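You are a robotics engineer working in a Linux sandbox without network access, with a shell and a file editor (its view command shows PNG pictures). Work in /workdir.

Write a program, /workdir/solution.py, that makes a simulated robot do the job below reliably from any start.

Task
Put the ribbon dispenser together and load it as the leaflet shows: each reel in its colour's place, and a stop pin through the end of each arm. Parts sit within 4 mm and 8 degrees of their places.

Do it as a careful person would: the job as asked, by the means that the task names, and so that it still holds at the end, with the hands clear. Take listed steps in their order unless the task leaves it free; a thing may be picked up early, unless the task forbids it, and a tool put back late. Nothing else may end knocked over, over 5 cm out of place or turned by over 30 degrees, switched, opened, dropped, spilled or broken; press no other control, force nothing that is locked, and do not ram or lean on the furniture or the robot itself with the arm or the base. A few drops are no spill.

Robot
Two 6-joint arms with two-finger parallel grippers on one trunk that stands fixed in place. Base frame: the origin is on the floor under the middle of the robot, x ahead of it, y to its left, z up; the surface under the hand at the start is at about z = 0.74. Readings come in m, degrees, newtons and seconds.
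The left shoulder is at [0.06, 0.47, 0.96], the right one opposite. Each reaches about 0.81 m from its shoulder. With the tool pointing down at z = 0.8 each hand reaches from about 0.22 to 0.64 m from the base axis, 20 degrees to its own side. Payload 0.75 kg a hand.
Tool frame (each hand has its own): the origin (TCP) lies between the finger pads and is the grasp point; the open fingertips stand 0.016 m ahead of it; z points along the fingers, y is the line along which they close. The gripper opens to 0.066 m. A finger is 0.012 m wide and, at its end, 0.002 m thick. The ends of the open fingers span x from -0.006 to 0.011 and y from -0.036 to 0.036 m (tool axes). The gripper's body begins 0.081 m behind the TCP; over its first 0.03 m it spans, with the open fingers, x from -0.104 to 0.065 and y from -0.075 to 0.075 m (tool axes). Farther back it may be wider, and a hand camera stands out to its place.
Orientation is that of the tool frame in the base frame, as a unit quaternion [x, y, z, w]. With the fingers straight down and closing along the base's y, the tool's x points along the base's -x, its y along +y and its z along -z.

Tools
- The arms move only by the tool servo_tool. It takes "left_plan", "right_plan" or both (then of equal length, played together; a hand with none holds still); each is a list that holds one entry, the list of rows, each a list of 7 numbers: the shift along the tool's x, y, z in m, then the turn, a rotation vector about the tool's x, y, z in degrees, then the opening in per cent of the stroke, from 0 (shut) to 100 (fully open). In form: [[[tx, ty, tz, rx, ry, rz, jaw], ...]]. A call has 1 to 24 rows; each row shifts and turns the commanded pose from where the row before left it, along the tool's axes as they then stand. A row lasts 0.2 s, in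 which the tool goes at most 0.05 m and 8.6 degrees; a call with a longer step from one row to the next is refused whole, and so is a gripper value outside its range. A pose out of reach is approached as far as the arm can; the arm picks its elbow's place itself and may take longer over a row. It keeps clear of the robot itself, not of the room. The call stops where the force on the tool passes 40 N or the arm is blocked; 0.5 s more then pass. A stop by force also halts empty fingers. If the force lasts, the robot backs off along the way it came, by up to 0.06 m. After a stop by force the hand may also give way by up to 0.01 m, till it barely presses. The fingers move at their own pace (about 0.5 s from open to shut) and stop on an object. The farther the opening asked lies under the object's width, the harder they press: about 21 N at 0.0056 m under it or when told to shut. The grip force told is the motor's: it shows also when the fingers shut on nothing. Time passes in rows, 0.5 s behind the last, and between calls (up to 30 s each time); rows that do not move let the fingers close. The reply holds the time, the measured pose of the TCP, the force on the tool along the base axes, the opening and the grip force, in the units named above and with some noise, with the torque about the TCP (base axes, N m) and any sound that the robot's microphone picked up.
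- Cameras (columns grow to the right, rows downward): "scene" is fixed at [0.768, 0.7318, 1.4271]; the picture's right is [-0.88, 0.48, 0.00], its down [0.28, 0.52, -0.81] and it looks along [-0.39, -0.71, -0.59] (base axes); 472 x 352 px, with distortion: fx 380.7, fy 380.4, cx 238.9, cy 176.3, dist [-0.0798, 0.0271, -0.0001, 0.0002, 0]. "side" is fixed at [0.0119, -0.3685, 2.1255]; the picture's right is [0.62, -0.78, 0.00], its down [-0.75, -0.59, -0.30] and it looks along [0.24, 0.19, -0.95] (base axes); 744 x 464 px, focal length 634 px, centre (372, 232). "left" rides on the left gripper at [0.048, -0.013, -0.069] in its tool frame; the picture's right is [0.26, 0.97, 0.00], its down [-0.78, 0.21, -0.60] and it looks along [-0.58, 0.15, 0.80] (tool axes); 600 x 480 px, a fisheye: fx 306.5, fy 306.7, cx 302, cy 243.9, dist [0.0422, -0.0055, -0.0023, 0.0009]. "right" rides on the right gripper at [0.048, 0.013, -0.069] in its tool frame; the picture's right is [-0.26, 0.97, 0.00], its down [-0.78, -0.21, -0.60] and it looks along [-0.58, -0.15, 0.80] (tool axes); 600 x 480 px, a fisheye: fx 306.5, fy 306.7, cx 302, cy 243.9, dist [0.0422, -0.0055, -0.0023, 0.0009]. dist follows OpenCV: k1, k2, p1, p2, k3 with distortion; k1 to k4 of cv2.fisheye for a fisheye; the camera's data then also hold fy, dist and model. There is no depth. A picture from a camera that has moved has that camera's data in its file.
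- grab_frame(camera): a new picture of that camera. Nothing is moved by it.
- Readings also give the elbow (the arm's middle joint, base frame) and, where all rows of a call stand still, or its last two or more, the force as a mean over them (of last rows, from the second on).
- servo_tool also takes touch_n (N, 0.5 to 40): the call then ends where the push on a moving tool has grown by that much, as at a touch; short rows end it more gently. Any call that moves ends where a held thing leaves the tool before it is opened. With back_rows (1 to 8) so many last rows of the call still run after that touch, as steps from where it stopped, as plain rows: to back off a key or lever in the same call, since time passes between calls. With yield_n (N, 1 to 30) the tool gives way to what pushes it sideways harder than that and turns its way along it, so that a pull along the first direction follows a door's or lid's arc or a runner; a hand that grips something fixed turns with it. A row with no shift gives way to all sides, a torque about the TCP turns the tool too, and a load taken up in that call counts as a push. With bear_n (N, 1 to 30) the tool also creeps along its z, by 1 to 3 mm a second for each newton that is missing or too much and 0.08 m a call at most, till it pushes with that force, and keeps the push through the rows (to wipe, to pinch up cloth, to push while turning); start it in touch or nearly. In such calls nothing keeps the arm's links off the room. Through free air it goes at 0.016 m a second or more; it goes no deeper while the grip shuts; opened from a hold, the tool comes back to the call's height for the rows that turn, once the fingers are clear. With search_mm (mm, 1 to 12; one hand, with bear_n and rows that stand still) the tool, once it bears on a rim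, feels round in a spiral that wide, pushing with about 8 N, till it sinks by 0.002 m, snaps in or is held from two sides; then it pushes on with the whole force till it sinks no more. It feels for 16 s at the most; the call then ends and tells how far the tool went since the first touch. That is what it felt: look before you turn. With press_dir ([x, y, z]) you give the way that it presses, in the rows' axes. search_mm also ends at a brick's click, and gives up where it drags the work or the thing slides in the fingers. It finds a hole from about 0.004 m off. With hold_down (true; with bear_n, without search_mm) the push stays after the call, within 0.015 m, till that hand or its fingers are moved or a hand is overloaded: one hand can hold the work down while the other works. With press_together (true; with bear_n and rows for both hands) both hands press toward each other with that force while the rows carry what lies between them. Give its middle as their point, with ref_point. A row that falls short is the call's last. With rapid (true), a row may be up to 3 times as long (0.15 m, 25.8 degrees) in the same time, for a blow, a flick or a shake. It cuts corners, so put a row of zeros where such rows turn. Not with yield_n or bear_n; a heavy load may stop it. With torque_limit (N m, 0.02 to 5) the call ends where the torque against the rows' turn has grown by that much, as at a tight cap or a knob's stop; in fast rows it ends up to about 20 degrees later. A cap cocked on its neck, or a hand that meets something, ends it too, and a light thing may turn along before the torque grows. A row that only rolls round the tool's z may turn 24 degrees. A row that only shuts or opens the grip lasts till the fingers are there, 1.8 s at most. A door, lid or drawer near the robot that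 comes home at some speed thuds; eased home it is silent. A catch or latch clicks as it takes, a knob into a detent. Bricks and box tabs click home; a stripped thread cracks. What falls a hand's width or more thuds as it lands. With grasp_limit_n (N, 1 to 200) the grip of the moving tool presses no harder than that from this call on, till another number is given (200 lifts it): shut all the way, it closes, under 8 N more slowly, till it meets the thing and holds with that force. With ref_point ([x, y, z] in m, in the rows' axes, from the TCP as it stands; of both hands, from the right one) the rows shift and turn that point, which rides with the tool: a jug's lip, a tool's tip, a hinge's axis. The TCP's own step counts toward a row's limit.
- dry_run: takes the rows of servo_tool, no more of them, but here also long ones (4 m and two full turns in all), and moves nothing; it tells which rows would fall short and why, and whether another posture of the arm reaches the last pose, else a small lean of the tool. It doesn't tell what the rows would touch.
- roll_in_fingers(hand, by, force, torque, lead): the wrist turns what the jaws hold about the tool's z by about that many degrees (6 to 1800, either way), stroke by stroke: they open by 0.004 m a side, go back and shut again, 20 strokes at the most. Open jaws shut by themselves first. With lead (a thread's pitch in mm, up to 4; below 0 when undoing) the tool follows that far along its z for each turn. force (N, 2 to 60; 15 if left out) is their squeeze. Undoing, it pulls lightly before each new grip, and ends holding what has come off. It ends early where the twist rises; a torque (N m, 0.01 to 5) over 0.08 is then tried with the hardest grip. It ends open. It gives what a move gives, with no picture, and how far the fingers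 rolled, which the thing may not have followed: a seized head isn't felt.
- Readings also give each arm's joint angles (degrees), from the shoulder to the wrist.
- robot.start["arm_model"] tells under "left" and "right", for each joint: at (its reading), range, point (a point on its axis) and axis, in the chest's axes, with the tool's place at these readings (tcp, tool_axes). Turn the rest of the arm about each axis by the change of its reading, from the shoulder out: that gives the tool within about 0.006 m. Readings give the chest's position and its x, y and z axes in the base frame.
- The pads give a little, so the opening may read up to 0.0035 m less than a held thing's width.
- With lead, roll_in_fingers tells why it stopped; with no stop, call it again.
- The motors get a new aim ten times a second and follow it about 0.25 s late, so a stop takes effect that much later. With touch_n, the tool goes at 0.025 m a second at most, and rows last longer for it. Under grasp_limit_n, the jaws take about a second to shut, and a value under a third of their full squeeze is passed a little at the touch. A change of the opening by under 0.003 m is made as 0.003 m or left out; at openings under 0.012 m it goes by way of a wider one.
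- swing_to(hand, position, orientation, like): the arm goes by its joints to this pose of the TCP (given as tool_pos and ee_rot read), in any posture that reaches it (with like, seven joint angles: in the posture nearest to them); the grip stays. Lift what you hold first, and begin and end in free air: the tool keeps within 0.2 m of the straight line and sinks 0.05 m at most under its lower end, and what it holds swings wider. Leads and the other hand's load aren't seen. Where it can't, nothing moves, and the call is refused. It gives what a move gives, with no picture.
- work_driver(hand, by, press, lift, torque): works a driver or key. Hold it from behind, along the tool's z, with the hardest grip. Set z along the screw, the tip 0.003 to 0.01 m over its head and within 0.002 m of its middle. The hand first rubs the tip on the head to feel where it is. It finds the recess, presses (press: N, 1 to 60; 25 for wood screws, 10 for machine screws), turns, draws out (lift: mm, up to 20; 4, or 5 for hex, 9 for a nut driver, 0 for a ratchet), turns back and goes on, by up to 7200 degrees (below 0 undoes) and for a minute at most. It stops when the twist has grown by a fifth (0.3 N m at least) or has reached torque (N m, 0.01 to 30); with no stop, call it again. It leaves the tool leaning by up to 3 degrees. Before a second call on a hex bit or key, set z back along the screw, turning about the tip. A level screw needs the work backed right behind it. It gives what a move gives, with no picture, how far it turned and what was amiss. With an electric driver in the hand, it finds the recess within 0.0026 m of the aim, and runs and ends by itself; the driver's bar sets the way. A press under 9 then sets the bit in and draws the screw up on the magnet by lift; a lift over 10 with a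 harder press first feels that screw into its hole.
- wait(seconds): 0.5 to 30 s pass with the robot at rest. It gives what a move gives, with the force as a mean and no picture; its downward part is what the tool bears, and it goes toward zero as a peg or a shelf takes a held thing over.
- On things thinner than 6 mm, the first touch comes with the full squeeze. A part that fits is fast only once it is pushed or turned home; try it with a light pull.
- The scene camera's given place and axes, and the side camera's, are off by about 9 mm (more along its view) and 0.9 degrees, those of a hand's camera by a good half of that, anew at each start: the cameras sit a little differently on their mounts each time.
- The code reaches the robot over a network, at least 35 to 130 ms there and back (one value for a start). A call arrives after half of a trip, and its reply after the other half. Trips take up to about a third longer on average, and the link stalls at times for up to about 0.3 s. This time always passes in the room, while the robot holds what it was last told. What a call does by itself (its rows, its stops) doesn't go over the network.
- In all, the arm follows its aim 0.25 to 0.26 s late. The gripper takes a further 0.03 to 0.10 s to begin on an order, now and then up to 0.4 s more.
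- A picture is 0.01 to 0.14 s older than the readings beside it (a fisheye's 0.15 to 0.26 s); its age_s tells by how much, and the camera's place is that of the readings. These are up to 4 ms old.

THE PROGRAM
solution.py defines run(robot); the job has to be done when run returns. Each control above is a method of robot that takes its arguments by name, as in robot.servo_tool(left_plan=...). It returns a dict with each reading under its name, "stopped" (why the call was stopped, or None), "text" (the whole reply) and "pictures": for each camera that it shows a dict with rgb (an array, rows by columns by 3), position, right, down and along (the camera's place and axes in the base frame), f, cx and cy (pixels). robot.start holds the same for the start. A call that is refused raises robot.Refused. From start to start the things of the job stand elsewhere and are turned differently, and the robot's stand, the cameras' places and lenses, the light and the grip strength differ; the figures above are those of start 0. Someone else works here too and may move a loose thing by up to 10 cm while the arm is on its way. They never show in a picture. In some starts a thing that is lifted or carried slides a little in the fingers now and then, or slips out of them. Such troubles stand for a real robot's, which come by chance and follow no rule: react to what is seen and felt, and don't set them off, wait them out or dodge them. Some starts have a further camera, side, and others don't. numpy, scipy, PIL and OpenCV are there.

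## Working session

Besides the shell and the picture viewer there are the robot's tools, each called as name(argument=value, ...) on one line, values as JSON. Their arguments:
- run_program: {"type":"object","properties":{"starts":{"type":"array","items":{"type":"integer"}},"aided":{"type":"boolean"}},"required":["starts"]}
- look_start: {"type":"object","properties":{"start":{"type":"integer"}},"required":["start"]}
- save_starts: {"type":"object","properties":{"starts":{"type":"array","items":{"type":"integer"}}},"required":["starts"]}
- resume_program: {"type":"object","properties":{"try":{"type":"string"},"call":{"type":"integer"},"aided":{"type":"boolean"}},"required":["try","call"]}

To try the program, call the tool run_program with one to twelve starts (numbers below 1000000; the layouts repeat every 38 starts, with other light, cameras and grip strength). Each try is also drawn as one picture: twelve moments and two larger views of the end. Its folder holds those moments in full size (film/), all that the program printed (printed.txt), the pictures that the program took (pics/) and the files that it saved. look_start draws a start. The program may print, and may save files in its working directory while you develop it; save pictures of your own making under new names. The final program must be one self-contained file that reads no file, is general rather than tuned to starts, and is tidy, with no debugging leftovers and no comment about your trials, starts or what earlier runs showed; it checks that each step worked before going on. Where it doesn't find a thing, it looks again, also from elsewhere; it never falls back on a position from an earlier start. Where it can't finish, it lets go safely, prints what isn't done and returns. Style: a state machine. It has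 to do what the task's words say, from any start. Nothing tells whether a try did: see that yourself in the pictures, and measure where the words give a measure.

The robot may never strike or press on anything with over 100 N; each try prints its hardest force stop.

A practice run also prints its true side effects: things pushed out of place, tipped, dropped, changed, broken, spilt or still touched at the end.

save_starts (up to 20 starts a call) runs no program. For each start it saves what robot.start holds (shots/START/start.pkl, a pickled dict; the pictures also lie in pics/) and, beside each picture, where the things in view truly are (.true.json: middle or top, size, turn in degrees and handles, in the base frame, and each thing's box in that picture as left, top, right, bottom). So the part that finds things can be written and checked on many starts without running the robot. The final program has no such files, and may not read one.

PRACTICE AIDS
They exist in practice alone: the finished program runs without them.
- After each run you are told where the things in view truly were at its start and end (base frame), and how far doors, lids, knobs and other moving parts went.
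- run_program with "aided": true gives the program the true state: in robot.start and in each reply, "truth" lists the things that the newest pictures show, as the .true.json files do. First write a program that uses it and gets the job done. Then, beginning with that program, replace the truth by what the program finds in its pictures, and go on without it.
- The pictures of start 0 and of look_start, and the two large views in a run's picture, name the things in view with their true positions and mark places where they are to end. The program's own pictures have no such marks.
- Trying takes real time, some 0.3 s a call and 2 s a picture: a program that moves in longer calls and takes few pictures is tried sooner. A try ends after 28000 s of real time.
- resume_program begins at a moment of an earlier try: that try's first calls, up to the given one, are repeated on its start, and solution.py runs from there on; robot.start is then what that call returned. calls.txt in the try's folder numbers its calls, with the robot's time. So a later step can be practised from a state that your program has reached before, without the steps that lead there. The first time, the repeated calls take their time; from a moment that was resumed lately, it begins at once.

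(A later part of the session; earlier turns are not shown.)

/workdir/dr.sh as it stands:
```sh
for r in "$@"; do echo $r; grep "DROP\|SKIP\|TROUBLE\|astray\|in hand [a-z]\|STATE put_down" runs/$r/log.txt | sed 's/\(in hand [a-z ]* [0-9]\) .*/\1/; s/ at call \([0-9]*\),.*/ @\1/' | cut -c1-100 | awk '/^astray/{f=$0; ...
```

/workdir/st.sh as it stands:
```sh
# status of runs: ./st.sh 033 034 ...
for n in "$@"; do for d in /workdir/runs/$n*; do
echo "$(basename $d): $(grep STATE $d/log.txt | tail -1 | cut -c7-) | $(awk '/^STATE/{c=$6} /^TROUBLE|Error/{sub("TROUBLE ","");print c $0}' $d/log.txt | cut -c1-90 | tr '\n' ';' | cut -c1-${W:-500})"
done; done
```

```bash
cd /workdir && ls && wc -l src/*.py && ./dr.sh 055_start4 055_start11 055_start25 | head -120
```

```text
__pycache__
ba.py
ba16.pkl
base.py
build.py
ck.py
core.py
dbg.py
dr.sh
e_tmp.py
ed.py
exp.py
exp1.py
exp2.py
exp3.py
exp_drop.py
exp_plain.py
lg.sh
lined.py
log.txt
mont.py
pics
pinlib.py
pins.py
pre.py
runs
sh.py
shots
solution.py
src
st.sh
start0
sv.py
t0.py
t1.py
t10.py
t11.py
t12.py
t13.py
t14.py
t15.py
t16.py
t17.py
t18.py
t19.py
t2.py
t20.py
t21.py
t22.py
t23.py
t24.py
t25.py
t26.py
t27.py
t28.py
t3.py
t30.py
t31.py
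t32.py
t33.py
t34.py
t35.py
t36.py
t37.py
t38.py
t4.py
t5.py
t6.py
t7.py
t8.py
v
   212 src/a_geometry.py
   186 src/b_shapes.py
   209 src/c_vision.py
   196 src/d_world.py
   396 src/e_finding.py
   345 src/f_motion.py
   825 src/g_job.py
    82 src/z_dev.py
  2451 total
055_start4
in hand cream 0; 
DROP cream [504.47 196.17 911.95]; (1 views) astray cream 2 [0.97, 0.86, 0.77, 0.77, 0.76, 0.73]; in hand cream 0; in hand teal 0; 
DROP teal [ 412.16 -176.42  941.99]; (1 views) astray teal 1 [1.1, 1.0, 1.0, 1.0, 1.0, 1.0]; in hand teal 0; ! take_reel 2 pink unseen; (1 views) astray pink 1 [1.07, 1.0, 0.97, 0.97, 0.97, 0.97]; in hand pink 0; 
DROP pink [479.04  87.48 925.38]; (1 views) astray pink 1 [0.85, 0.81, 0.79, 0.79, 0.79, 0.79]; ! take_reel 2 pink is out of reach; in hand pink 4; STATE put_down 2 @261; in hand pink 0; in hand brown 0; 
DROP brown [ 485.45 -167.12  861.8 ]; (1 views) astray brown 1 [1.09, 0.99, 0.98, 0.98, 0.98, 0.95]; in hand brown 0; in hand first pin 0; 
DROP first pin [ 482.81 -171.6   932.36]; ! take_pin 4 first pin unseen; (1 views) astray first pin 3 [0.81, 0.81, 0.81]; in hand first pin 2; STATE put_down 4 @391; in hand first pin 0; in hand second pin 0; 
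DROP second pin [ 400.23 -150.66  871.84]; (35 views) astray second pin 0 []; ! search 5 second pin is nowhere to be seen; SKIP second pin; in hand yellow 0; 
DROP yellow [537.78 143.1  929.67]; (1 views) astray yellow 1 [1.07, 1.0, 1.0, 0.97, 0.97, 0.97]; in hand yellow 0; in hand green 0; 
DROP green [ 530.78 -261.85  883.69]; (1 views) astray green 1 [0.96, 0.95, 0.95, 0.95, 0.95, 0.93]; in hand green 0; in hand orange 0; 
DROP orange [392.29  92.94 889.91]; (1 views) astray orange 1 [0.91, 0.91, 0.91, 0.89, 0.89, 0.87]; ! take_reel 8 orange is out of reach; ! take_reel 8 orange is out of reach; ! take_reel 8 orange is out of reach; ! take_reel 8 orange is out of reach; SKIP orange; in hand blue 0; 
DROP blue [ 513.43 -172.32  884.23]; (1 views) astray blue 1 [0.93, 0.91, 0.9, 0.9, 0.88, 0.88]; in hand blue 0; in hand red 0; 
DROP red [548.55 243.47 948.73]; (1 views) astray red 1 [1.1, 1.0, 1.0, 1.0, 1.0, 1.0]; in hand red 0; in hand purple 0; 
DROP purple [ 418.61 -164.3   942.83]; (1 views) astray purple 1 [1.1, 1.0, 1.0, 1.0, 1.0, 1.0]; in hand purple 0; in hand third pin 0; 
DROP third pin [ 435.35 -159.31  945.83]; (1 views) astray third pin 4 [0.82, 0.79, 0.79, 0.75]; in hand third pin 3; STATE put_down 12 @1006; in hand third pin 0; in hand fourth pin 0; 
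DROP fourth pin [ 489.77 -195.34  922.06]; (4 views) astray fourth pin 3 [0.81, 0.8, 0.8, 0.8, 0.8, 0.79]; in hand fourth pin 0; 
055_start11
(13 views) astray fourth pin 9 []; ! place_foot 0 foot unseen; in hand cream 0; 
DROP cream [492.53 106.87 912.92]; (2 views) astray cream 3 [0.77]; in hand cream 0; in hand teal 0; 
DROP teal [ 412.53 -253.5   862.76]; (1 views) astray teal 1 [1.1, 1.0, 1.0, 1.0, 1.0, 1.0]; in hand teal 0; in hand pink 0; 
DROP pink [362.3  178.18 943.9 ]; (1 views) astray pink 1 [1.1, 1.0, 1.0, 0.99, 0.98, 0.93]; in hand pink 0; in hand brown 0; 
DROP brown [ 434.71 -206.1   898.07]; (1 views) astray brown 3 [0.98, 0.93, 0.92, 0.91, 0.9, 0.89]; in hand brown 0; in hand first pin 0; 
DROP first pin [ 382.07 -209.52  886.59]; (2 views) astray first pin 6 [0.9, 0.89, 0.89, 0.89, 0.89, 0.89]; in hand first pin 2; STATE put_down 4 @418; in hand first pin 0; in hand second pin 0; 
DROP second pin [ 425.46 -111.02  916.89]; (2 views) astray second pin 3 [0.77, 0.72, 0.72]; ! take_pin 5 second pin unseen; ! take_pin 5 second pin unseen; ! take_pin 5 second pin unseen; in hand second pin 3; STATE put_down 5 @540; in hand second pin 0; in hand yellow 0; 
DROP yellow [390.35 197.46 906.59]; (1 views) astray yellow 1 [1.1, 1.0, 1.0, 1.0, 1.0, 1.0]; in hand yellow 0; in hand green 0; 
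DROP green [ 445.88 -143.34  941.38]; (1 views) astray green 1 [1.04, 0.96, 0.94, 0.94, 0.92, 0.92]; in hand green 0; in hand orange 0; 
DROP orange [477.66 270.58 931.77]; (1 views) astray orange 1 [1.06, 0.97, 0.93, 0.91, 0.91, 0.91]; in hand orange 0; in hand blue 0; 
DROP blue [ 431.28 -248.72  930.53]; (1 views) astray blue 1 [1.1, 1.0, 1.0, 1.0, 1.0, 0.99]; in hand blue 0; in hand red 1; 
DROP red [376.7  294.55 946.07]; (1 views) astray red 1 [0.98, 0.98, 0.98, 0.98, 0.98, 0.97]; in hand red 0; in hand purple 0; 
DROP purple [ 445.66 -167.02  921.  ]; (1 views) astray purple 1 [1.03, 0.97, 0.97, 0.97, 0.96, 0.96]; in hand purple 0; in hand third pin 0; 
DROP third pin [ 374.01 -296.5   943.44]; (1 views) astray third pin 2 [0.87, 0.87, 0.87, 0.87]; in hand third pin 2; STATE put_down 12 @1002; in hand third pin 0; in hand fourth pin 0; 
DROP fourth pin [ 326.33 -242.25  932.15]; (1 views) astray fourth pin 3 [0.99, 0.99, 0.98, 0.98, 0.98, 0.98]; in hand fourth pin 0; 
055_start25
in hand cream 0; 
DROP cream [346.21 292.89 924.9 ]; (1 views) astray cream 9 [1.1, 1.0, 1.0, 1.0, 0.96, 0.95]; in hand cream 0; in hand teal 0; 
DROP teal [ 427.73 -271.52  864.71]; (1 views) astray teal 1 [0.85, 0.83, 0.83, 0.83, 0.82, 0.82]; in hand teal 0; in hand pink 0; 
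DROP pink [338.39 256.24 959.91]; (1 views) astray pink 2 [0.89, 0.88, 0.88, 0.86, 0.86, 0.86]; in hand pink 0; in hand brown 0; 
DROP brown [ 395.44 -275.48  859.58]; (1 views) astray brown 4 [1.02, 1.0, 0.99, 0.98, 0.98, 0.96]; in hand brown 0; in hand first pin 0; 
DROP first pin [ 429.17 -269.15  891.98]; (1 views) astray first pin 4 [0.78, 0.76, 0.76]; in hand first pin 1; ! fit_pin 4 first pin does not go into its hole; ! fit_pin 4 first pin does not go into its hole; ! fit_pin 4 first pin does not go into its hole; ! fit_pin 4 first pin does not go into its hole; STATE put_down 4 @1267; in hand first pin 0; in hand second pin 0; 
DROP second pin [ 485.38 -117.17  929.24]; (3 views) astray second pin 2 [1.0, 1.0, 1.0]; ! take_pin 5 second pin is out of reach; ! take_pin 5 second pin is out of reach; ! take_pin 5 second pin is out of reach; ! take_pin 5 second pin is out of reach; SKIP second pin; in hand yellow 0; 
DROP yellow [348.71 126.95 940.75]; (1 views) astray yellow 1 [0.97, 0.94, 0.94, 0.94, 0.91, 0.91]; in hand yellow 1; in hand green 0; 
DROP green [ 427.35 -292.28  872.74]; (1 views) astray green 1 [1.0, 1.0, 1.0, 1.0, 1.0, 1.0]; in hand green 0; in hand orange 0; 
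DROP orange [447.27 255.16 954.7 ]; (1 views) astray orange 1 [1.03, 1.0, 1.0, 1.0, 1.0, 1.0]; in hand orange 0; ! take_reel 9 blue unseen; (1 views) astray blue 1 [1.1, 1.0, 1.0, 1.0, 1.0, 1.0]; in hand blue 0; 
DROP blue [ 341.75 -176.87  916.31]; (1 views) astray blue 1 [0.88, 0.87, 0.87, 0.86, 0.86, 0.83]; ! take_reel 9 blue is out of reach; ! take_reel 9 blue is out of reach; ! take_reel 9 blue is out of reach; SKIP blue; in hand red 0; 
DROP red [424.64 159.22 935.12]; (1 views) astray red 1 [0.97, 0.97, 0.97, 0.97, 0.97, 0.97]; in hand red 0; in hand purple 0; 
DROP purple [ 375.39 -223.75  931.58]; (1 views) astray purple 1 [0.98, 0.84, 0.8, 0.8, 0.8, 0.79]; in hand purple 0; in hand third pin 0; 
DROP third pin [ 349.98 -243.27  950.4 ]; (1 views) astray third pin 1 [0.85]; ! take_pin 12 third pin is out of reach; ! take_pin 12 third pin is out of reach; ! take_pin 12 third pin is out of reach; ! take_pin 12 third pin is out of reach; SKIP third pin; in hand fourth pin 0; 
DROP fourth pin [ 450.47 -260.6   863.44]; (1 views) astray fourth pin 1 [0.78, 0.78, 0.73, 0.73]; in hand fourth pin 0; 
```

```bash
cd /workdir && W=400 ./st.sh 055 | head -60
```

```text
055_start11: inspect 13 at call 1145, t=2002.8, cpu=288 | 77,place_foot 0 the foot does not show where it should be;503,take_pin 5 the second pin does not show where it should be;512,take_pin 5 the second pin does not show where it should be;521,take_pin 5 the second pin does not show where it should be;
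055_start25: inspect 13 at call 1900, t=2647.0, cpu=395 | 354,fit_pin 4 the first pin does not go into its hole;605,fit_pin 4 the first pin does not go into its hole;861,fit_pin 4 the first pin does not go into its hole;1047,fit_pin 4 the first pin does not go into its hole;1375,take_pin 5 the second pin is out of reach;1380,take_pin 5 the second pin is out of reach;1385,take_pin 5 the second pin is out of reach;1390,take_pin 5 the second pin is out of r
055_start4: inspect 13 at call 1167, t=2031.9, cpu=258 | 213,take_reel 2 the pink does not show where it should be;244,take_reel 2 the pink is out of reach;371,take_pin 4 the first pin does not show where it should be;476,search 5 the second pin is nowhere to be seen;766,take_reel 8 the orange is out of reach;771,take_reel 8 the orange is out of reach;776,take_reel 8 the orange is out of reach;781,take_reel 8 the orange is out of reach;
```

```bash
cd /workdir && cat src/g_job.py
```

```text
# ---------------------------------------------------------------- the job

# The leaflet's steps after the upright: the part, its rod, the side as seen from the front, and how many
# reels lie between it and the plate.
STEPS = [('cream', 'upper', -1, 0), ('teal', 'upper', 1, 0), ('pink', 'upper', -1, 1), ('brown', 'upper', 1, 1),
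         ('first pin', 'upper', -1, 2), ('second pin', 'upper', 1, 2),
         ('yellow', 'lower', -1, 0), ('green', 'lower', 1, 0), ('orange', 'lower', -1, 1), ('blue', 'lower', 1, 1),
         ('red', 'lower', -1, 2), ('purple', 'lower', 1, 2), ('third pin', 'lower', -1, 3), ('fourth pin', 'lower', 1, 3)]
HAND_FOR = {-1: 'left', 1: 'right'}
DOWN = frame(0 * Z, -Z, Y)
# Where the left hand looks from (x, y, z, tilt, yaw); the right hand's poses mirror these.
LOOKOUTS = [(0.30, 0.30, 1.03, -10, 0), (0.45, 0.32, 1.02, -15, 15), (0.50, 0.22, 1.02, -5, -50),
            (0.38, 0.08, 1.02, -10, -10)]
PARK = (0.25, 0.42, 1.05, 0, -20)


def lookout(hand, x, y, z, tilt, yaw):
    return standing(x, SIDE[hand] * y, z, SIDE[hand] * rad(yaw)) @ turn(-Y * rad(tilt)) @ DOWN


def leaning(position, lean, toward, roll=0.0):
    """A tool pose that points down, leaning toward a heading; without roll, its camera is underneath."""
    return standing(*position, toward) @ turn(-Y * lean) @ DOWN @ turn(Z * roll)


def reel_hold(tilt=rad(30)):
    """The tool's pose on a reel: across it, tilted; at 30 degrees its camera looks down the bore."""
    return leaning([0, 0, 0.001], tilt, 0, np.pi) @ shift([-0.004, 0, -0.010])


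def pin_hold(lean, height):
    """The tool's pose on a pin: its fingertips end at a height on the head, and its camera sees the shaft."""
    return leaning([0, 0, height], lean, 0) @ shift([-0.005, 0, -0.016])


def upright_hold(lean, roll):
    """The tool's pose on the upright: astride its plate, leaning from the front."""
    return leaning(UPRIGHT_GRIP, lean, np.pi / 2, roll) @ shift(-0.004 * X)


REEL_HOLD = reel_hold()
UPRIGHT_GRIP, TENON_CORNER = np.array([0, 0.004, 0.070]), np.array([-PLATE_HALF, -0.03, -TENON_DEPTH])
TENON_TILT = 9, 11
# The holds on a part that lies on its side, the best first. Those from right above only serve to lay it elsewhere.
SIDE_HOLDS = {REEL: [reel_hold(tilt) for tilt in rad([42, 50, 58, 75, 90])],
              PIN: [pin_hold(lean, 0.010) @ shift(0.003 * (lean > 1) * Z) for lean in rad([45, 49, 72, 90])]}


def slant(part):
    """The angle between the fingers and the axis of the part that they hold."""
    return angle_between(part.pose[:3, 2], -Z)


def release_opening(part):
    return min(STROKE, part.shape.girth + 0.03)


def tenon_pose(mm, sideways=0, forward=0):
    """The upright's pose on the foot with its tenon's corner some mm from that of the slot's mouth, tilted by degrees."""
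    return shift(TENON_CORNER * [1, 1, 0] + np.array(mm) * MM) @ turn(rad([forward, -sideways, 0])) @ shift(-TENON_CORNER)


def backed(T, distance):
    return T @ shift(-distance * Z)


def raised(T, distance):
    return shift(distance * Z) @ T


def slide(start, end):
    """The poses of a flat thing that is first shifted and then turned."""
    middle = standing(*end[:3, 3], yaw_of(start))
    return line(start, middle, 0.012) + line(middle, end, 0.012, rad(5))


def probe(attempt, pitch):
    """Where to try next after some misses: twice in the middle, then along a spiral round it."""
    return pitch * np.sqrt(max(attempt - 1, 0)) * heading(2.4 * attempt)


def choose(options, merit, complaint):
    """The option of the highest merit; options that can't be done have a merit of minus infinity."""
    merits = [merit(*option) for option in options]
    if max(merits, default=-np.inf) == -np.inf:
        raise Trouble(complaint)
    return options[int(np.argmax(merits))]


class Job:
    """The state machine. Each state is a method that gives the name of the next, or raises Trouble."""

    def __init__(self, robot):
        self.world = World()
        self.rig, self.scene = Rig(robot, self.world), Scene(self.world)
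        self.arms, self.state, self.site, self.step = self.rig.arms, 'survey', None, 0
        self.placed, self.visits, self.failures = set(), Counter(), Counter()

    def advance(self):
        """Runs the present state. A state that is entered too often for one step ends the job."""
        state, ending = self.state, self.state in ('give_up', 'finish')
        self.visits[self.step, state] += 1
        if self.visits[self.step, state] > (3 if ending else 40 if state in ('decide', 'recover') else 10):
            self.state = {'give_up': 'finish', 'finish': None}.get(state, 'give_up')
            return
        try:
            self.state = getattr(self, state)()
        except Trouble as trouble:
            log('TROUBLE', state, self.step, trouble)
            self.failures[self.step, state] += 1
            for part in self.rig.slipped():
                self.lose(part)
            self.state = state if ending else 'put_down' if self.failures[self.step, state] % 4 == 0 else 'recover'

    # ------------------------------------------------------------ what comes next

    def undone(self):
        """The parts that are not in their places yet."""
        return [name for name in ['upright'] + [step[0] for step in STEPS] if name not in self.placed]

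    def missing(self):
        """The parts that are still needed and whose place is not known."""
        names = ['left board', 'right board'] * (self.site is None) + ['foot', 'upright'] + self.undone()
        return [name for name in names if not self.scene.known(name)]

    def holder(self, part):
        return next((hand for hand in SIDE if part.parent is self.world.tool[hand]), None)

    def decide(self):
        if self.missing():
            return 'search'
        if self.site is None:
            self.lay_out()
        upright = self.part('upright')
        if upright.parent is not self.part('foot'):
            return 'seat_upright' if self.holder(upright) else 'place_foot'
        self.placed.add('upright')
        if not self.undone():
            return 'inspect'
        self.step = [step[0] for step in STEPS].index(self.undone()[0])
        name, _, side, _ = STEPS[self.step]
        part = self.part(name)
        if part.parent is None:
            return 'take_pin' if part.shape is PIN else 'take_reel'
        if part.parent is upright:
            return 'press_pin' if part.shape is PIN else 'push_reel'
        if slant(part) > rad(65):
            return 'put_down'
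        return 'fit_pin' if part.shape is PIN else 'thread_reel' if self.holder(part) == HAND_FOR[side] else 'hand_over'

    def lose(self, part):
        """Takes in that a part has left the fingers. If it was nearly in its place it is sought there first, else below."""
        parent = self.scene.named['foot' if part.shape is UPRIGHT else 'upright']
        point = self.world.pose(part, parent)[:3, 3]
        place = {UPRIGHT: np.eye(4), PIN: self.socket(), REEL: self.on_rod(min(abs(point[0]), self.rod_end()))}[part.shape]
        if norm(point - place[:3, 3]) < (0.004 if part.shape is REEL else 0.025):
            self.world.put(part, parent, place, spread([0.4, 0.4, 3 if part.shape.round else 0.4], [1, 1, 0.1]))
        else:
            self.world.put(part, None, standing(*self.world.pose(part)[:2, 3], TABLE), spread(1, 1))
        part.lost = True

    def recover(self):
        for arm in self.arms.values():
            arm.leave()
        return 'decide'

    def put_down(self):
        for hand, arm in self.arms.items():
            arm.leave()
            if self.world.load(hand) is not None:
                self.set_down(hand)
        return 'decide'

    def set_down(self, hand):
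        """Puts what a hand holds on a free spot of its board, turned so that it can be taken in a good hold.

        A pin, or a reel that is held from the side, is laid on its side."""
        arm, part, board = self.arms[hand], self.world.load(hand), self.where(hand + ' board')
        room = Room(self.world, hand, release_opening(part))
        if part.shape is UPRIGHT:
            rest, again = shift(TENON_DEPTH * Z), self.seating_hold()
        elif part.shape is REEL and slant(part) < rad(53):
            rest, again = shift(REEL_WIDTH / 2 * Z), REEL_HOLD
        else:
            rest, again = shift(part.shape.girth / 2 * Z) @ turn(Y * np.pi / 2), SIDE_HOLDS[part.shape][0]

        def merit(place):
            poses = [raised(place @ hold, height) for hold in (inverse(part.pose), again) for height in (0.05, 0.015)]
            ease = self.ease(hand, *poses)
            if ease == -np.inf:
                return ease
            return ease + 100 * min(0.014, *(room.gap(arm.reach(T)) for T in poses[1::2])) - abs(arm.reach(poses[1])[5]) / 50

        spots = itertools.product(np.linspace(-0.1, 0.1, 6), (-0.07, -0.035, 0.035, 0.07), rad(np.arange(0, 360, 20)))
        place, = choose([(board @ standing(x, y, 0, spin) @ rest,) for x, y, spin in spots], merit, 'there is no free spot')
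        arm.travel(raised(place @ inverse(part.pose), 0.04))
        self.glance(hand, part.name)
        arm.mark_exit(Z)
        arm.glide(raised(place @ inverse(part.pose), 0.008))
        arm.settle(raised(place @ inverse(part.pose), 0.008), mm=3, degrees=1.5)
        arm.glide(place @ inverse(part.pose), step=0.002, free=False)
        self.let_go(hand, place)

    def let_go(self, hand, place):
        """Opens a hand whose load rests at a place, and lifts it clear."""
        arm, part = self.arms[hand], self.world.load(hand)
        self.world.put(part, None, place, spread(0.5, [0.3, 0.3, 0.1]) + sliding(place, part.shape, 4, 3))
        arm.grip(release_opening(part))
        arm.mark_exit(Z, 0.05)
        arm.leave()

    def give_up(self):
        self.put_down()
        return 'finish'

    def finish(self):
        for hand in SIDE:
            self.park(hand)

    # ------------------------------------------------------------ looking

    def part(self, name):
        if not self.scene.known(name):
            raise Trouble(f'the {name} has not been found')
        return self.scene.named[name]

    def where(self, name):
        return self.world.pose(self.part(name))

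    def glance(self, hand, *names):
        """Takes a picture and follows what it shows. Gives those of the named parts that it does not show."""
        view = self.rig.view(hand)
        self.scene.outcome = {}
        parts = [self.part(name) for name in names]
        unseen = [part for part in parts if not self.scene.refit(view, part)]
        self.scene.follow(view)
        return unseen

    def look(self, hand, *names):
        """Checks that the named parts are where they should be. One that isn't, and isn't held, has to be sought."""
        for part in self.glance(hand, *names):
            sought = part.parent if part.shape is UPRIGHT and part.parent in self.world.parts else part
            sought.lost = self.holder(part) is None
            raise Trouble(f'the {part.name} does not show where it should be')

    def stir(self, pressed=False):
        """Takes in that the foot may have been shoved, and that the upright may rock in it, more so while pressed."""
        foot, upright = self.part('foot'), self.part('upright')
        self.world.loosen(foot, sliding(foot.pose, FOOT, 2, 1))
        if upright.parent is foot:
            self.world.put(upright, foot, np.eye(4), spread(0.15, [0.2, 1.2 if pressed else 0.4, 0.15]))

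    def park(self, hand):
        arm, T = self.arms[hand], lookout(hand, *PARK)
        if norm((arm.pose - T)[:3, 3]) > 0.03:
            arm.travel(T)

    def vantage(self, hand, points, side, distance):
        """A tool pose in which a hand's camera sees some points well, from about the given side, or None."""
        mount, room, target = self.world.camera[hand].pose, Room(self.world, hand, STROKE), np.mean(points, axis=0)
        sight = inverse(frame(mount[:3, 3], [-0.2, 0.1 * SIDE[hand], 1], Y))
        options = []
        for swing, rise, roll, further in itertools.product(rad(np.arange(-60, 61, 15)), rad([-15, 0, 12, 25, 40]),
                                                            rad([0, 45, -45, 180]), (0, 0.04, 0.09)):
            camera = leaning(target, angle_between(side, Z) - rise, bearing(-side) + swing, roll)
            options.append((-abs(swing) / 2 - abs(rise) - (rise < 0) - abs(roll) / 20 - 6 * further,
                            backed(camera, distance + further) @ sight))
        for _, T in sorted(options, key=lambda option: -option[0] - self.ease(hand, option[1])):
            joints = self.world.joints_for(hand, T, rad(5))
            if joints is not None and room.gap(joints) > 0.025:
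                screens = self.world.screens(hand, camera=T @ mount)
                if not screens.hide(apply(inverse(T @ mount), points)).any():
                    return T

    def watch(self, hand, points, side, distance=0.15):
        T = self.vantage(hand, points, side, distance)
        if T is None:
            raise Trouble(f'the {hand} camera has no place to look from')
        self.arms[hand].opening = STROKE
        self.arms[hand].travel(T)

    def ease(self, hand, *poses):
        """How far the arm stays from its limits in some poses, up to a comfortable margin."""
        joints = [self.world.joints_for(hand, T, rad(5)) for T in poses]
        if any(q is None for q in joints) or np.abs(np.diff(joints, axis=0)).max(initial=0) > rad(200):
            return -np.inf
        return min(rad(25), *map(leeway, joints))

    def survey(self):
        self.park('right')
        views = []
        for hand in SIDE:
            for place, opening in zip(LOOKOUTS, (STROKE, STROKE, STROKE, 0.03)):
                self.arms[hand].opening = opening
                self.arms[hand].travel(lookout(hand, *place))
                views.append(self.rig.view(hand))
                self.world.observe_fingers(views[-1])
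                self.scene.scan(views[-1])
            self.park(hand)
        self.scene.review(views)
        self.rig.take(self.rig.reply)
        return 'decide'

    def search(self):
        """Looks for a missing part from above: where it was last seen or its like are, then farther and farther off."""
        name, world = self.missing()[0], self.world
        part = self.scene.named.get(name)
        likes = [part] if part else [self.part(pin) for pin in PINS if name in PINS and self.scene.known(pin)]
        start = np.mean([world.pose(like)[:2, 3] for like in likes] or [[0.5, -0.3 if name in PINS else 0.3]], axis=0)
        grid = np.mgrid[0.25:0.7:0.11, -0.48:0.5:0.16].reshape(2, -1).T + world.random.uniform(-0.03, 0.03, 2)
        views = {hand: deque(maxlen=4) for hand in SIDE}
        for place in [start] + sorted(grid, key=lambda place: norm(place - start)):
            hand = min(SIDE, key=lambda hand: (world.load(hand) is not None, -SIDE[hand] * place[1]))
            if world.load(OTHER[hand]) is None:
< truncated lines 317-495 >
...self.seat(), box([0.0095, -0.03, 0.001], [0.0096, 0.03, 0.015])), unit([-0.7, -0.7, 0.5]))
        if unseen:
            self.look('right', 'foot', 'upright')
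        if self.hangs_loosely():
            return 'put_down'
        arm.mark_exit(Z)
        arm.glide(at([4, 7, 9], *TENON_TILT))
        self.look('right', 'foot', 'upright')
        arm.glide(at([4, 7, 3], *TENON_TILT), step=0.003)
        arm.settle(at([4, 7, 3], *TENON_TILT), mm=[1.2, 2, 1.2], degrees=[1, 1, 0.7], point=upright.pose @ shift(TENON_CORNER))
        bear(at([4, 7, -2.2], *TENON_TILT), [0, 0, -1])
        bear(at([0, 7, -2.8], *TENON_TILT), [-1.5, 0, -1])
        if measure()[2] > -1.2:
            raise Trouble('the tenon missed its slot')
        bear(at([0, 7, -4], 0, TENON_TILT[1]), [-1, 0, -1])
        for _ in range(3):
            bear(at([0, 0, -4.5], 0, TENON_TILT[1]), [0, -1, 0])
            if measure()[1] < 2:
                break
        for _ in range(3):
            bear(at([0, -2, -2.8], 0, -0.5), [0, -1, 0])
            tilt = measure()[3]
            if tilt < 2:
                break
        if tilt > 3.5:
            raise Trouble('the tenon does not come straight')
        for depth, force in ((9, 2), (20, 5), (20, 10), (20, 20)):
            bear(at([0, 0, -depth]), [0, 0, -force])
            _, _, height, tilt = measure()
            if height < -19.2 or tilt > 3.5 or height > -4:
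                break
        if height > -18.5:
            raise Trouble('the tenon does not go home')
        bear(at([0, 0, -20]), [0, 0, -5])
        self.world.put(upright, foot, np.eye(4), spread(0.15, 0.2))
        arm.grip(0.04)
        arm.mark_exit(-arm.pose[:3, 2], 0.06)
        arm.leave()
        self.stir()
        self.look('right', 'upright')
        return 'decide'

    # ------------------------------------------------------------ picking up

    def take(self, name, hands, holds, opening):
        """Picks a reel or a pin up, with the first of the hands and in the first of the holds that will do."""
        part, up, faces = self.part(name), self.where(name)[:3, 2], [np.eye(4)]
        up = up * np.sign(up[2])
        if up[2] < 0.45:
            up, holds = Z, SIDE_HOLDS[part.shape]
        if part.shape is REEL:
            faces.append(turn(np.pi * X))
        rooms = {hand: Room(self.world, hand, opening, ignore=[part], alone=True) for hand in hands}

        def merit(hand, k, turned):
            poses = [shift(height * up) @ self.where(name) @ turned @ holds[k] for height in (0.05, 0.012, 0)]
            ease = self.ease(hand, *poses) if poses[0][2, 2] < -0.2 else -np.inf
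            if ease == -np.inf:
                return ease
            path = [self.arms[hand].reach(T) for T in poses]
            gaps = [rooms[hand].gap(joints) for joints in path]
            cost = 2 * hands.index(hand) + 0.5 * k + 0.05 * abs(path[-1][5]) + (up is Z) * abs(poses[0][2, 1])
            ease += np.interp(min(gaps[:2]), [0, 0.009, 0.015], [-5, 0, 0.25]) - cost
            return ease if min(gaps) > (0.002 if part.shape is REEL else 0) else -np.inf

        def grasp(height):
            return shift(height * up) @ self.where(name) @ turned @ holds[k]

        turns = [face @ turn(Z * spin) for face in faces for spin in rad(np.arange(0, 360, 10))]
        try:
            hand, k, turned = choose(list(itertools.product(hands, range(len(holds)), turns)), merit, f'the {name} is out of reach')
        except Trouble:
            part.lost = True
            raise
        arm = self.arms[hand]
        self.park(OTHER[hand])
        arm.opening = opening
        arm.travel(grasp(0.05))
        arm.mark_exit(up, -0.01)
        self.look(hand, name)
        arm.glide(grasp(0.022))
        arm.settle(grasp(0.022), mm=2.5, degrees=3)
        arm.glide(grasp(0), step=0.005)
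        arm.settle(grasp(0), mm=[1.2, 2, 1.2] if part.shape is REEL else 1.0, degrees=3, tries=5)
        self.close_on(hand, part, holds[k])
        arm.leave()
        self.look(hand, name)
        log('in hand', name, k, tp(holds[k] @ part.pose), arm.width)

    def close_on(self, hand, part, hold):
        arm = self.arms[hand]
        opening = arm.opening
        arm.grip(0)
        if not -0.005 < arm.width - part.shape.girth < 0.002:
            arm.grip(opening)
            part.lost = part.parent is None
            raise Trouble(f'the fingers missed the {part.name}')
        self.world.put(part, arm.tool, inverse(hold), spread(2, [2, 2, 0.1 if part.shape.round else 1]))

    # ------------------------------------------------------------ the reels

    def on_rod(self, out):
        """A frame on the present step's rod, in the upright's frame: some way out, z outward, y level."""
        _, rod, side, _ = STEPS[self.step]
        return frame([side * out, *RODS[rod][:2]], side * X, side * Y)

    def rod_end(self):
        return RODS[STEPS[self.step][1]][3]

    def reel_home(self):
        """How far out on its rod the middle of the present step's reel belongs."""
        return PLATE_HALF + (STEPS[self.step][3] + 0.5) * REEL_WIDTH

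    def take_reel(self):
        name, _, side, _ = STEPS[self.step]
        first = -side if self.failures[self.step, 'take_reel'] % 3 == 2 else side
        self.take(name, [HAND_FOR[first], HAND_FOR[-first]], [REEL_HOLD, reel_hold(rad(42))], STROKE)
        return 'decide'

    def hand_over(self):
        """Passes a reel to the hand on the side of its rod, which takes it from behind, a quarter turn further round."""
        name, _, side, _ = STEPS[self.step]
        reel, hand = self.part(name), HAND_FOR[side]
        taker, giver = self.arms[hand], self.arms[OTHER[hand]]
        options = []
        for x, spin, quarter in itertools.product((0.04, 0.08, 0.12), rad(np.arange(-90, 91, 15)), (1, -1)):
            place = frame([self.site[0, 3] + x, 0, 0.97], -SIDE[hand] * Y, SIDE[hand] * X) @ turn(Z * spin)
            options.append((place, turn(np.pi * Y) @ turn(Z * quarter * np.pi / 2) @ REEL_HOLD))

        def merit(place, hold):
            given, taken = place @ inverse(reel.pose), place @ hold
            return (min(self.ease(giver.hand, given), self.ease(hand, place @ shift(-0.05 * Z) @ hold, taken))
                    - 0.2 * (given[2, 2] + taken[2, 2]))

        place, hold = choose(options, merit, 'the hands can not meet')
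        self.park(hand)
        giver.travel(place @ inverse(reel.pose))
        taker.opening = STROKE
        taker.travel(self.where(name) @ shift(-0.05 * Z) @ hold)
        taker.mark_exit(-place[:3, 2])
        self.look(hand, name)
        taker.glide(self.where(name) @ shift(-0.022 * Z) @ hold)
        taker.settle(self.where(name) @ shift(-0.022 * Z) @ hold, mm=2, degrees=3)
        taker.glide(self.where(name) @ hold, step=0.005)
        taker.settle(self.where(name) @ hold, mm=1.5, degrees=3, tries=3)
        self.close_on(hand, reel, REEL_HOLD)
        taker.way_out = None
        giver.mark_exit(place[:3, 2], 0.05)
        giver.grip(STROKE)
        self.park(giver.hand)
        self.look(hand, name)
        log('in hand', tp(REEL_HOLD @ reel.pose))
        return 'thread_reel'

    def thread_reel(self):
        """Brings the reel down in front of its rod, which it hides from there, and slides it on as far as the hand can."""
        name, _, side, _ = STEPS[self.step]
        reel, upright, hand = self.part(name), self.part('upright'), HAND_FOR[side]
        arm, start = self.arms[hand], self.rod_end() + REEL_WIDTH / 2

        def at(out, aside=0 * Z):
            return self.where('upright') @ self.on_rod(out) @ shift(aside) @ inverse(reel.pose)

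        def out():
            self.look(hand, name, 'upright')
            return side * self.world.pose(reel, upright)[0, 3]

        self.park(OTHER[hand])
        arm.travel(raised(at(start + 0.025), 0.07))
        out()
        arm.glide(at(start + 0.018))
        outward = side * self.where('upright')[:3, 0]
        arm.mark_exit(outward)
        for short in arm.line_up(lambda n: at(start + 0.003, probe(n, 0.0004)), -outward, reel.pose[:3, 3], 0.6, out):
            arm.run(0, short + 0.011)
            self.stir(pressed=True)
            reached = out()
            log('tried', tp(inverse(self.on_rod(start)) @ self.world.pose(reel, upright)))
            if reached < start - 0.004:
                break
            self.stir()
        else:
            raise Trouble(f'the {name} does not go onto its rod')
        arm.glide(at(max(self.reel_home() - 0.001, self.rod_end() - 0.06)), step=0.005, free=False)
        self.stir(pressed=True)
        self.world.put(reel, upright, self.on_rod(out()), spread([0.4, 0.4, 1.5], [1, 1, 0.1]))
        arm.grip(STROKE)
        arm.mark_exit(unit(2 * outward + Z), 0.045)
        arm.leave()
        self.stir()
        self.look(hand, 'upright', name)
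        return 'push_reel'

    def push_reel(self):
        """Pushes a reel that is not home along its rod, with the fingertips on either side of the rod."""
        name, _, side, _ = STEPS[self.step]
        reel, upright, hand = self.part(name), self.part('upright'), HAND_FOR[side]
        arm, home, out = self.arms[hand], self.reel_home(), side * reel.pose[0, 3]

        def at(out):
            return (self.where('upright') @ self.on_rod(out + REEL_WIDTH / 2) @ leaning(0 * Z, rad(50), 0, np.pi)
                    @ shift([0.001, 0, -0.016]))

        log('home?', round(home * 1000, 1), round(out * 1000, 1))
        if out < home + 0.002:
            self.placed.add(name)
            return 'decide'
        self.park(OTHER[hand])
        arm.opening = STROKE
        arm.travel(at(out + 0.025))
        arm.mark_exit(side * self.where('upright')[:3, 0], home - out + 0.005)
        arm.grip(0.026)
        arm.glide(at(home - 0.002), step=0.004, free=False)
        self.stir()
        self.world.put(reel, upright, self.on_rod(home), spread([0.4, 0.4, 2.5], [1, 1, 0.1]))
        arm.leave()
        self.look(hand, 'upright', name)
        return 'push_reel'

    # ------------------------------------------------------------ the pins

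    def socket(self):
        """The mouth of the present step's hole in the upright's frame; z points up and x to the robot's left."""
        _, rod, side, _ = STEPS[self.step]
        y, z, hole, _ = RODS[rod]
        return standing(side * hole, y, z + ROD_RADIUS, np.pi)

    def pin_tip(self):
        """Where the tip of the present step's pin is, from the mouth of its hole."""
        pin = self.world.pose(self.part(STEPS[self.step][0]), self.part('upright'))
        return apply(inverse(self.socket()) @ pin, -PIN_SHAFT * Z)

    def pin_home(self):
        return self.pin_tip()[2] < 0.003 - PIN_SHAFT

    def watch_socket(self, hand, distance):
        self.watch(hand, apply(self.where('upright') @ self.socket(), [[0.008 * SIDE[hand], 0, z] for z in (0.002, 0.03)]),
                   unit([-0.3, SIDE[hand], 0.6]), distance)

    def hold_for_pin(self):
        """Only the right hand reaches the pins. For a left end it leans over the reels and holds the pin high up."""
        home, side = self.where('upright') @ self.socket(), STEPS[self.step][2]

        def merit(lean, hold):
            return self.ease('right', raised(home @ hold, 0.04), home @ hold) - 0.6 * lean

        leans, height = (rad([25, 30]), 0.007) if side > 0 else (rad([28, 32, 36, 40, 44]), 0.010)
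        return choose([(lean, pin_hold(lean, height)) for lean in leans], merit, 'the hole is out of reach')[1]

    def take_pin(self):
        self.take(STEPS[self.step][0], ['right'], [self.hold_for_pin()], 0.03)
        return 'decide'

    def fit_pin(self):
        """Lowers the pin onto its hole, changing the aim after each miss, and lets it go when it is in.

        The aim lies a little toward the rod's end: that way the upright rocks, and so gives way to the pin."""
        name, _, side, _ = STEPS[self.step]
        arm, pin, upright, socket = self.arms['right'], self.part(name), self.part('upright'), self.socket()

        def at(aside, height):
            return self.where('upright') @ socket @ shift(aside + (height + PIN_SHAFT) * Z) @ inverse(pin.pose)

        def tip():
            if side < 0:
                self.glance('right', name)
            self.look(HAND_FOR[side], 'upright', name)
            return self.pin_tip()

        self.park('left')
        arm.travel(at(0 * Z, 0.025))
        if side < 0:
            self.watch_socket('left', 0.12)
        tip()
        arm.mark_exit(Z)
        outward, point = -0.0004 * side * X, apply(pin.pose, -PIN_SHAFT * Z)
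        for short in arm.line_up(lambda n: at(outward + probe(n, 0.00025), 0.0025), -Z, point, 0.35, tip):
            arm.run(0, short + 0.006)
            self.stir(pressed=True)
            reached = tip()
            log('tried', (reached * 1000).round(2))
            if reached[2] < -0.0017 and norm(reached[:2]) < 0.002:
                break
            self.stir()
        else:
            raise Trouble(f'the {name} does not go into its hole')
        deepest = -0.012 if side > 0 else -0.0065
        for _ in range(4):
            arm.glide(at(0 * Z, max(reached[2] - 0.005, deepest)), step=0.002, free=False)
            self.stir(pressed=True)
            reached = tip()
            log('sunk', (reached * 1000).round(2), tp(inverse(socket) @ self.world.pose(pin, upright))[3:5], tp(upright.pose)[4])
            if reached[2] < 0.65 * deepest:
                break
        if reached[2] > -0.003 or norm(reached[:2]) > 0.002:
            raise Trouble(f'the {name} has stuck')
        self.world.put(pin, upright, socket, spread([0.3, 0.3, 3], [1, 1, 0.1]))
        arm.grip(0.024)
        arm.mark_exit(unit(0.75 * Z - arm.pose[:3, 2]), 0.033)
        arm.leave()
        self.stir()
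        tip()
        return 'press_pin'

    def press_pin(self):
        """Presses with the shut fingers on the head of a pin that has not dropped home."""
        name, _, side, _ = STEPS[self.step]
        if self.pin_home():
            self.placed.add(name)
            return 'decide'
        arm, pin, hold = self.arms['right'], self.part(name), self.hold_for_pin()
        tips = np.array([0.007, 0, 0.016])
        home = self.where('upright') @ self.socket() @ shift(PIN_HEAD * Z - apply(hold, tips)) @ hold
        self.park('left')
        arm.opening = 0.0
        arm.travel(raised(home, 0.025))
        arm.mark_exit(Z)
        arm.bear(home, -3 * Z, tips)
        self.stir()
        self.world.put(pin, self.part('upright'), self.socket(), spread([0.3, 0.3, 3], [1, 1, 0.1]))
        self.park(OTHER[HAND_FOR[side]])
        self.watch_socket(HAND_FOR[side], 0.16)
        self.look(HAND_FOR[side], 'upright', name)
        return 'press_pin'


def run(robot):
    job = Job(robot)
    while job.state is not None:
        job.advance()
    print('Not in place: ' + ', '.join(job.undone()) + '.' if job.undone() else 'The dispenser is built and loaded.')
```

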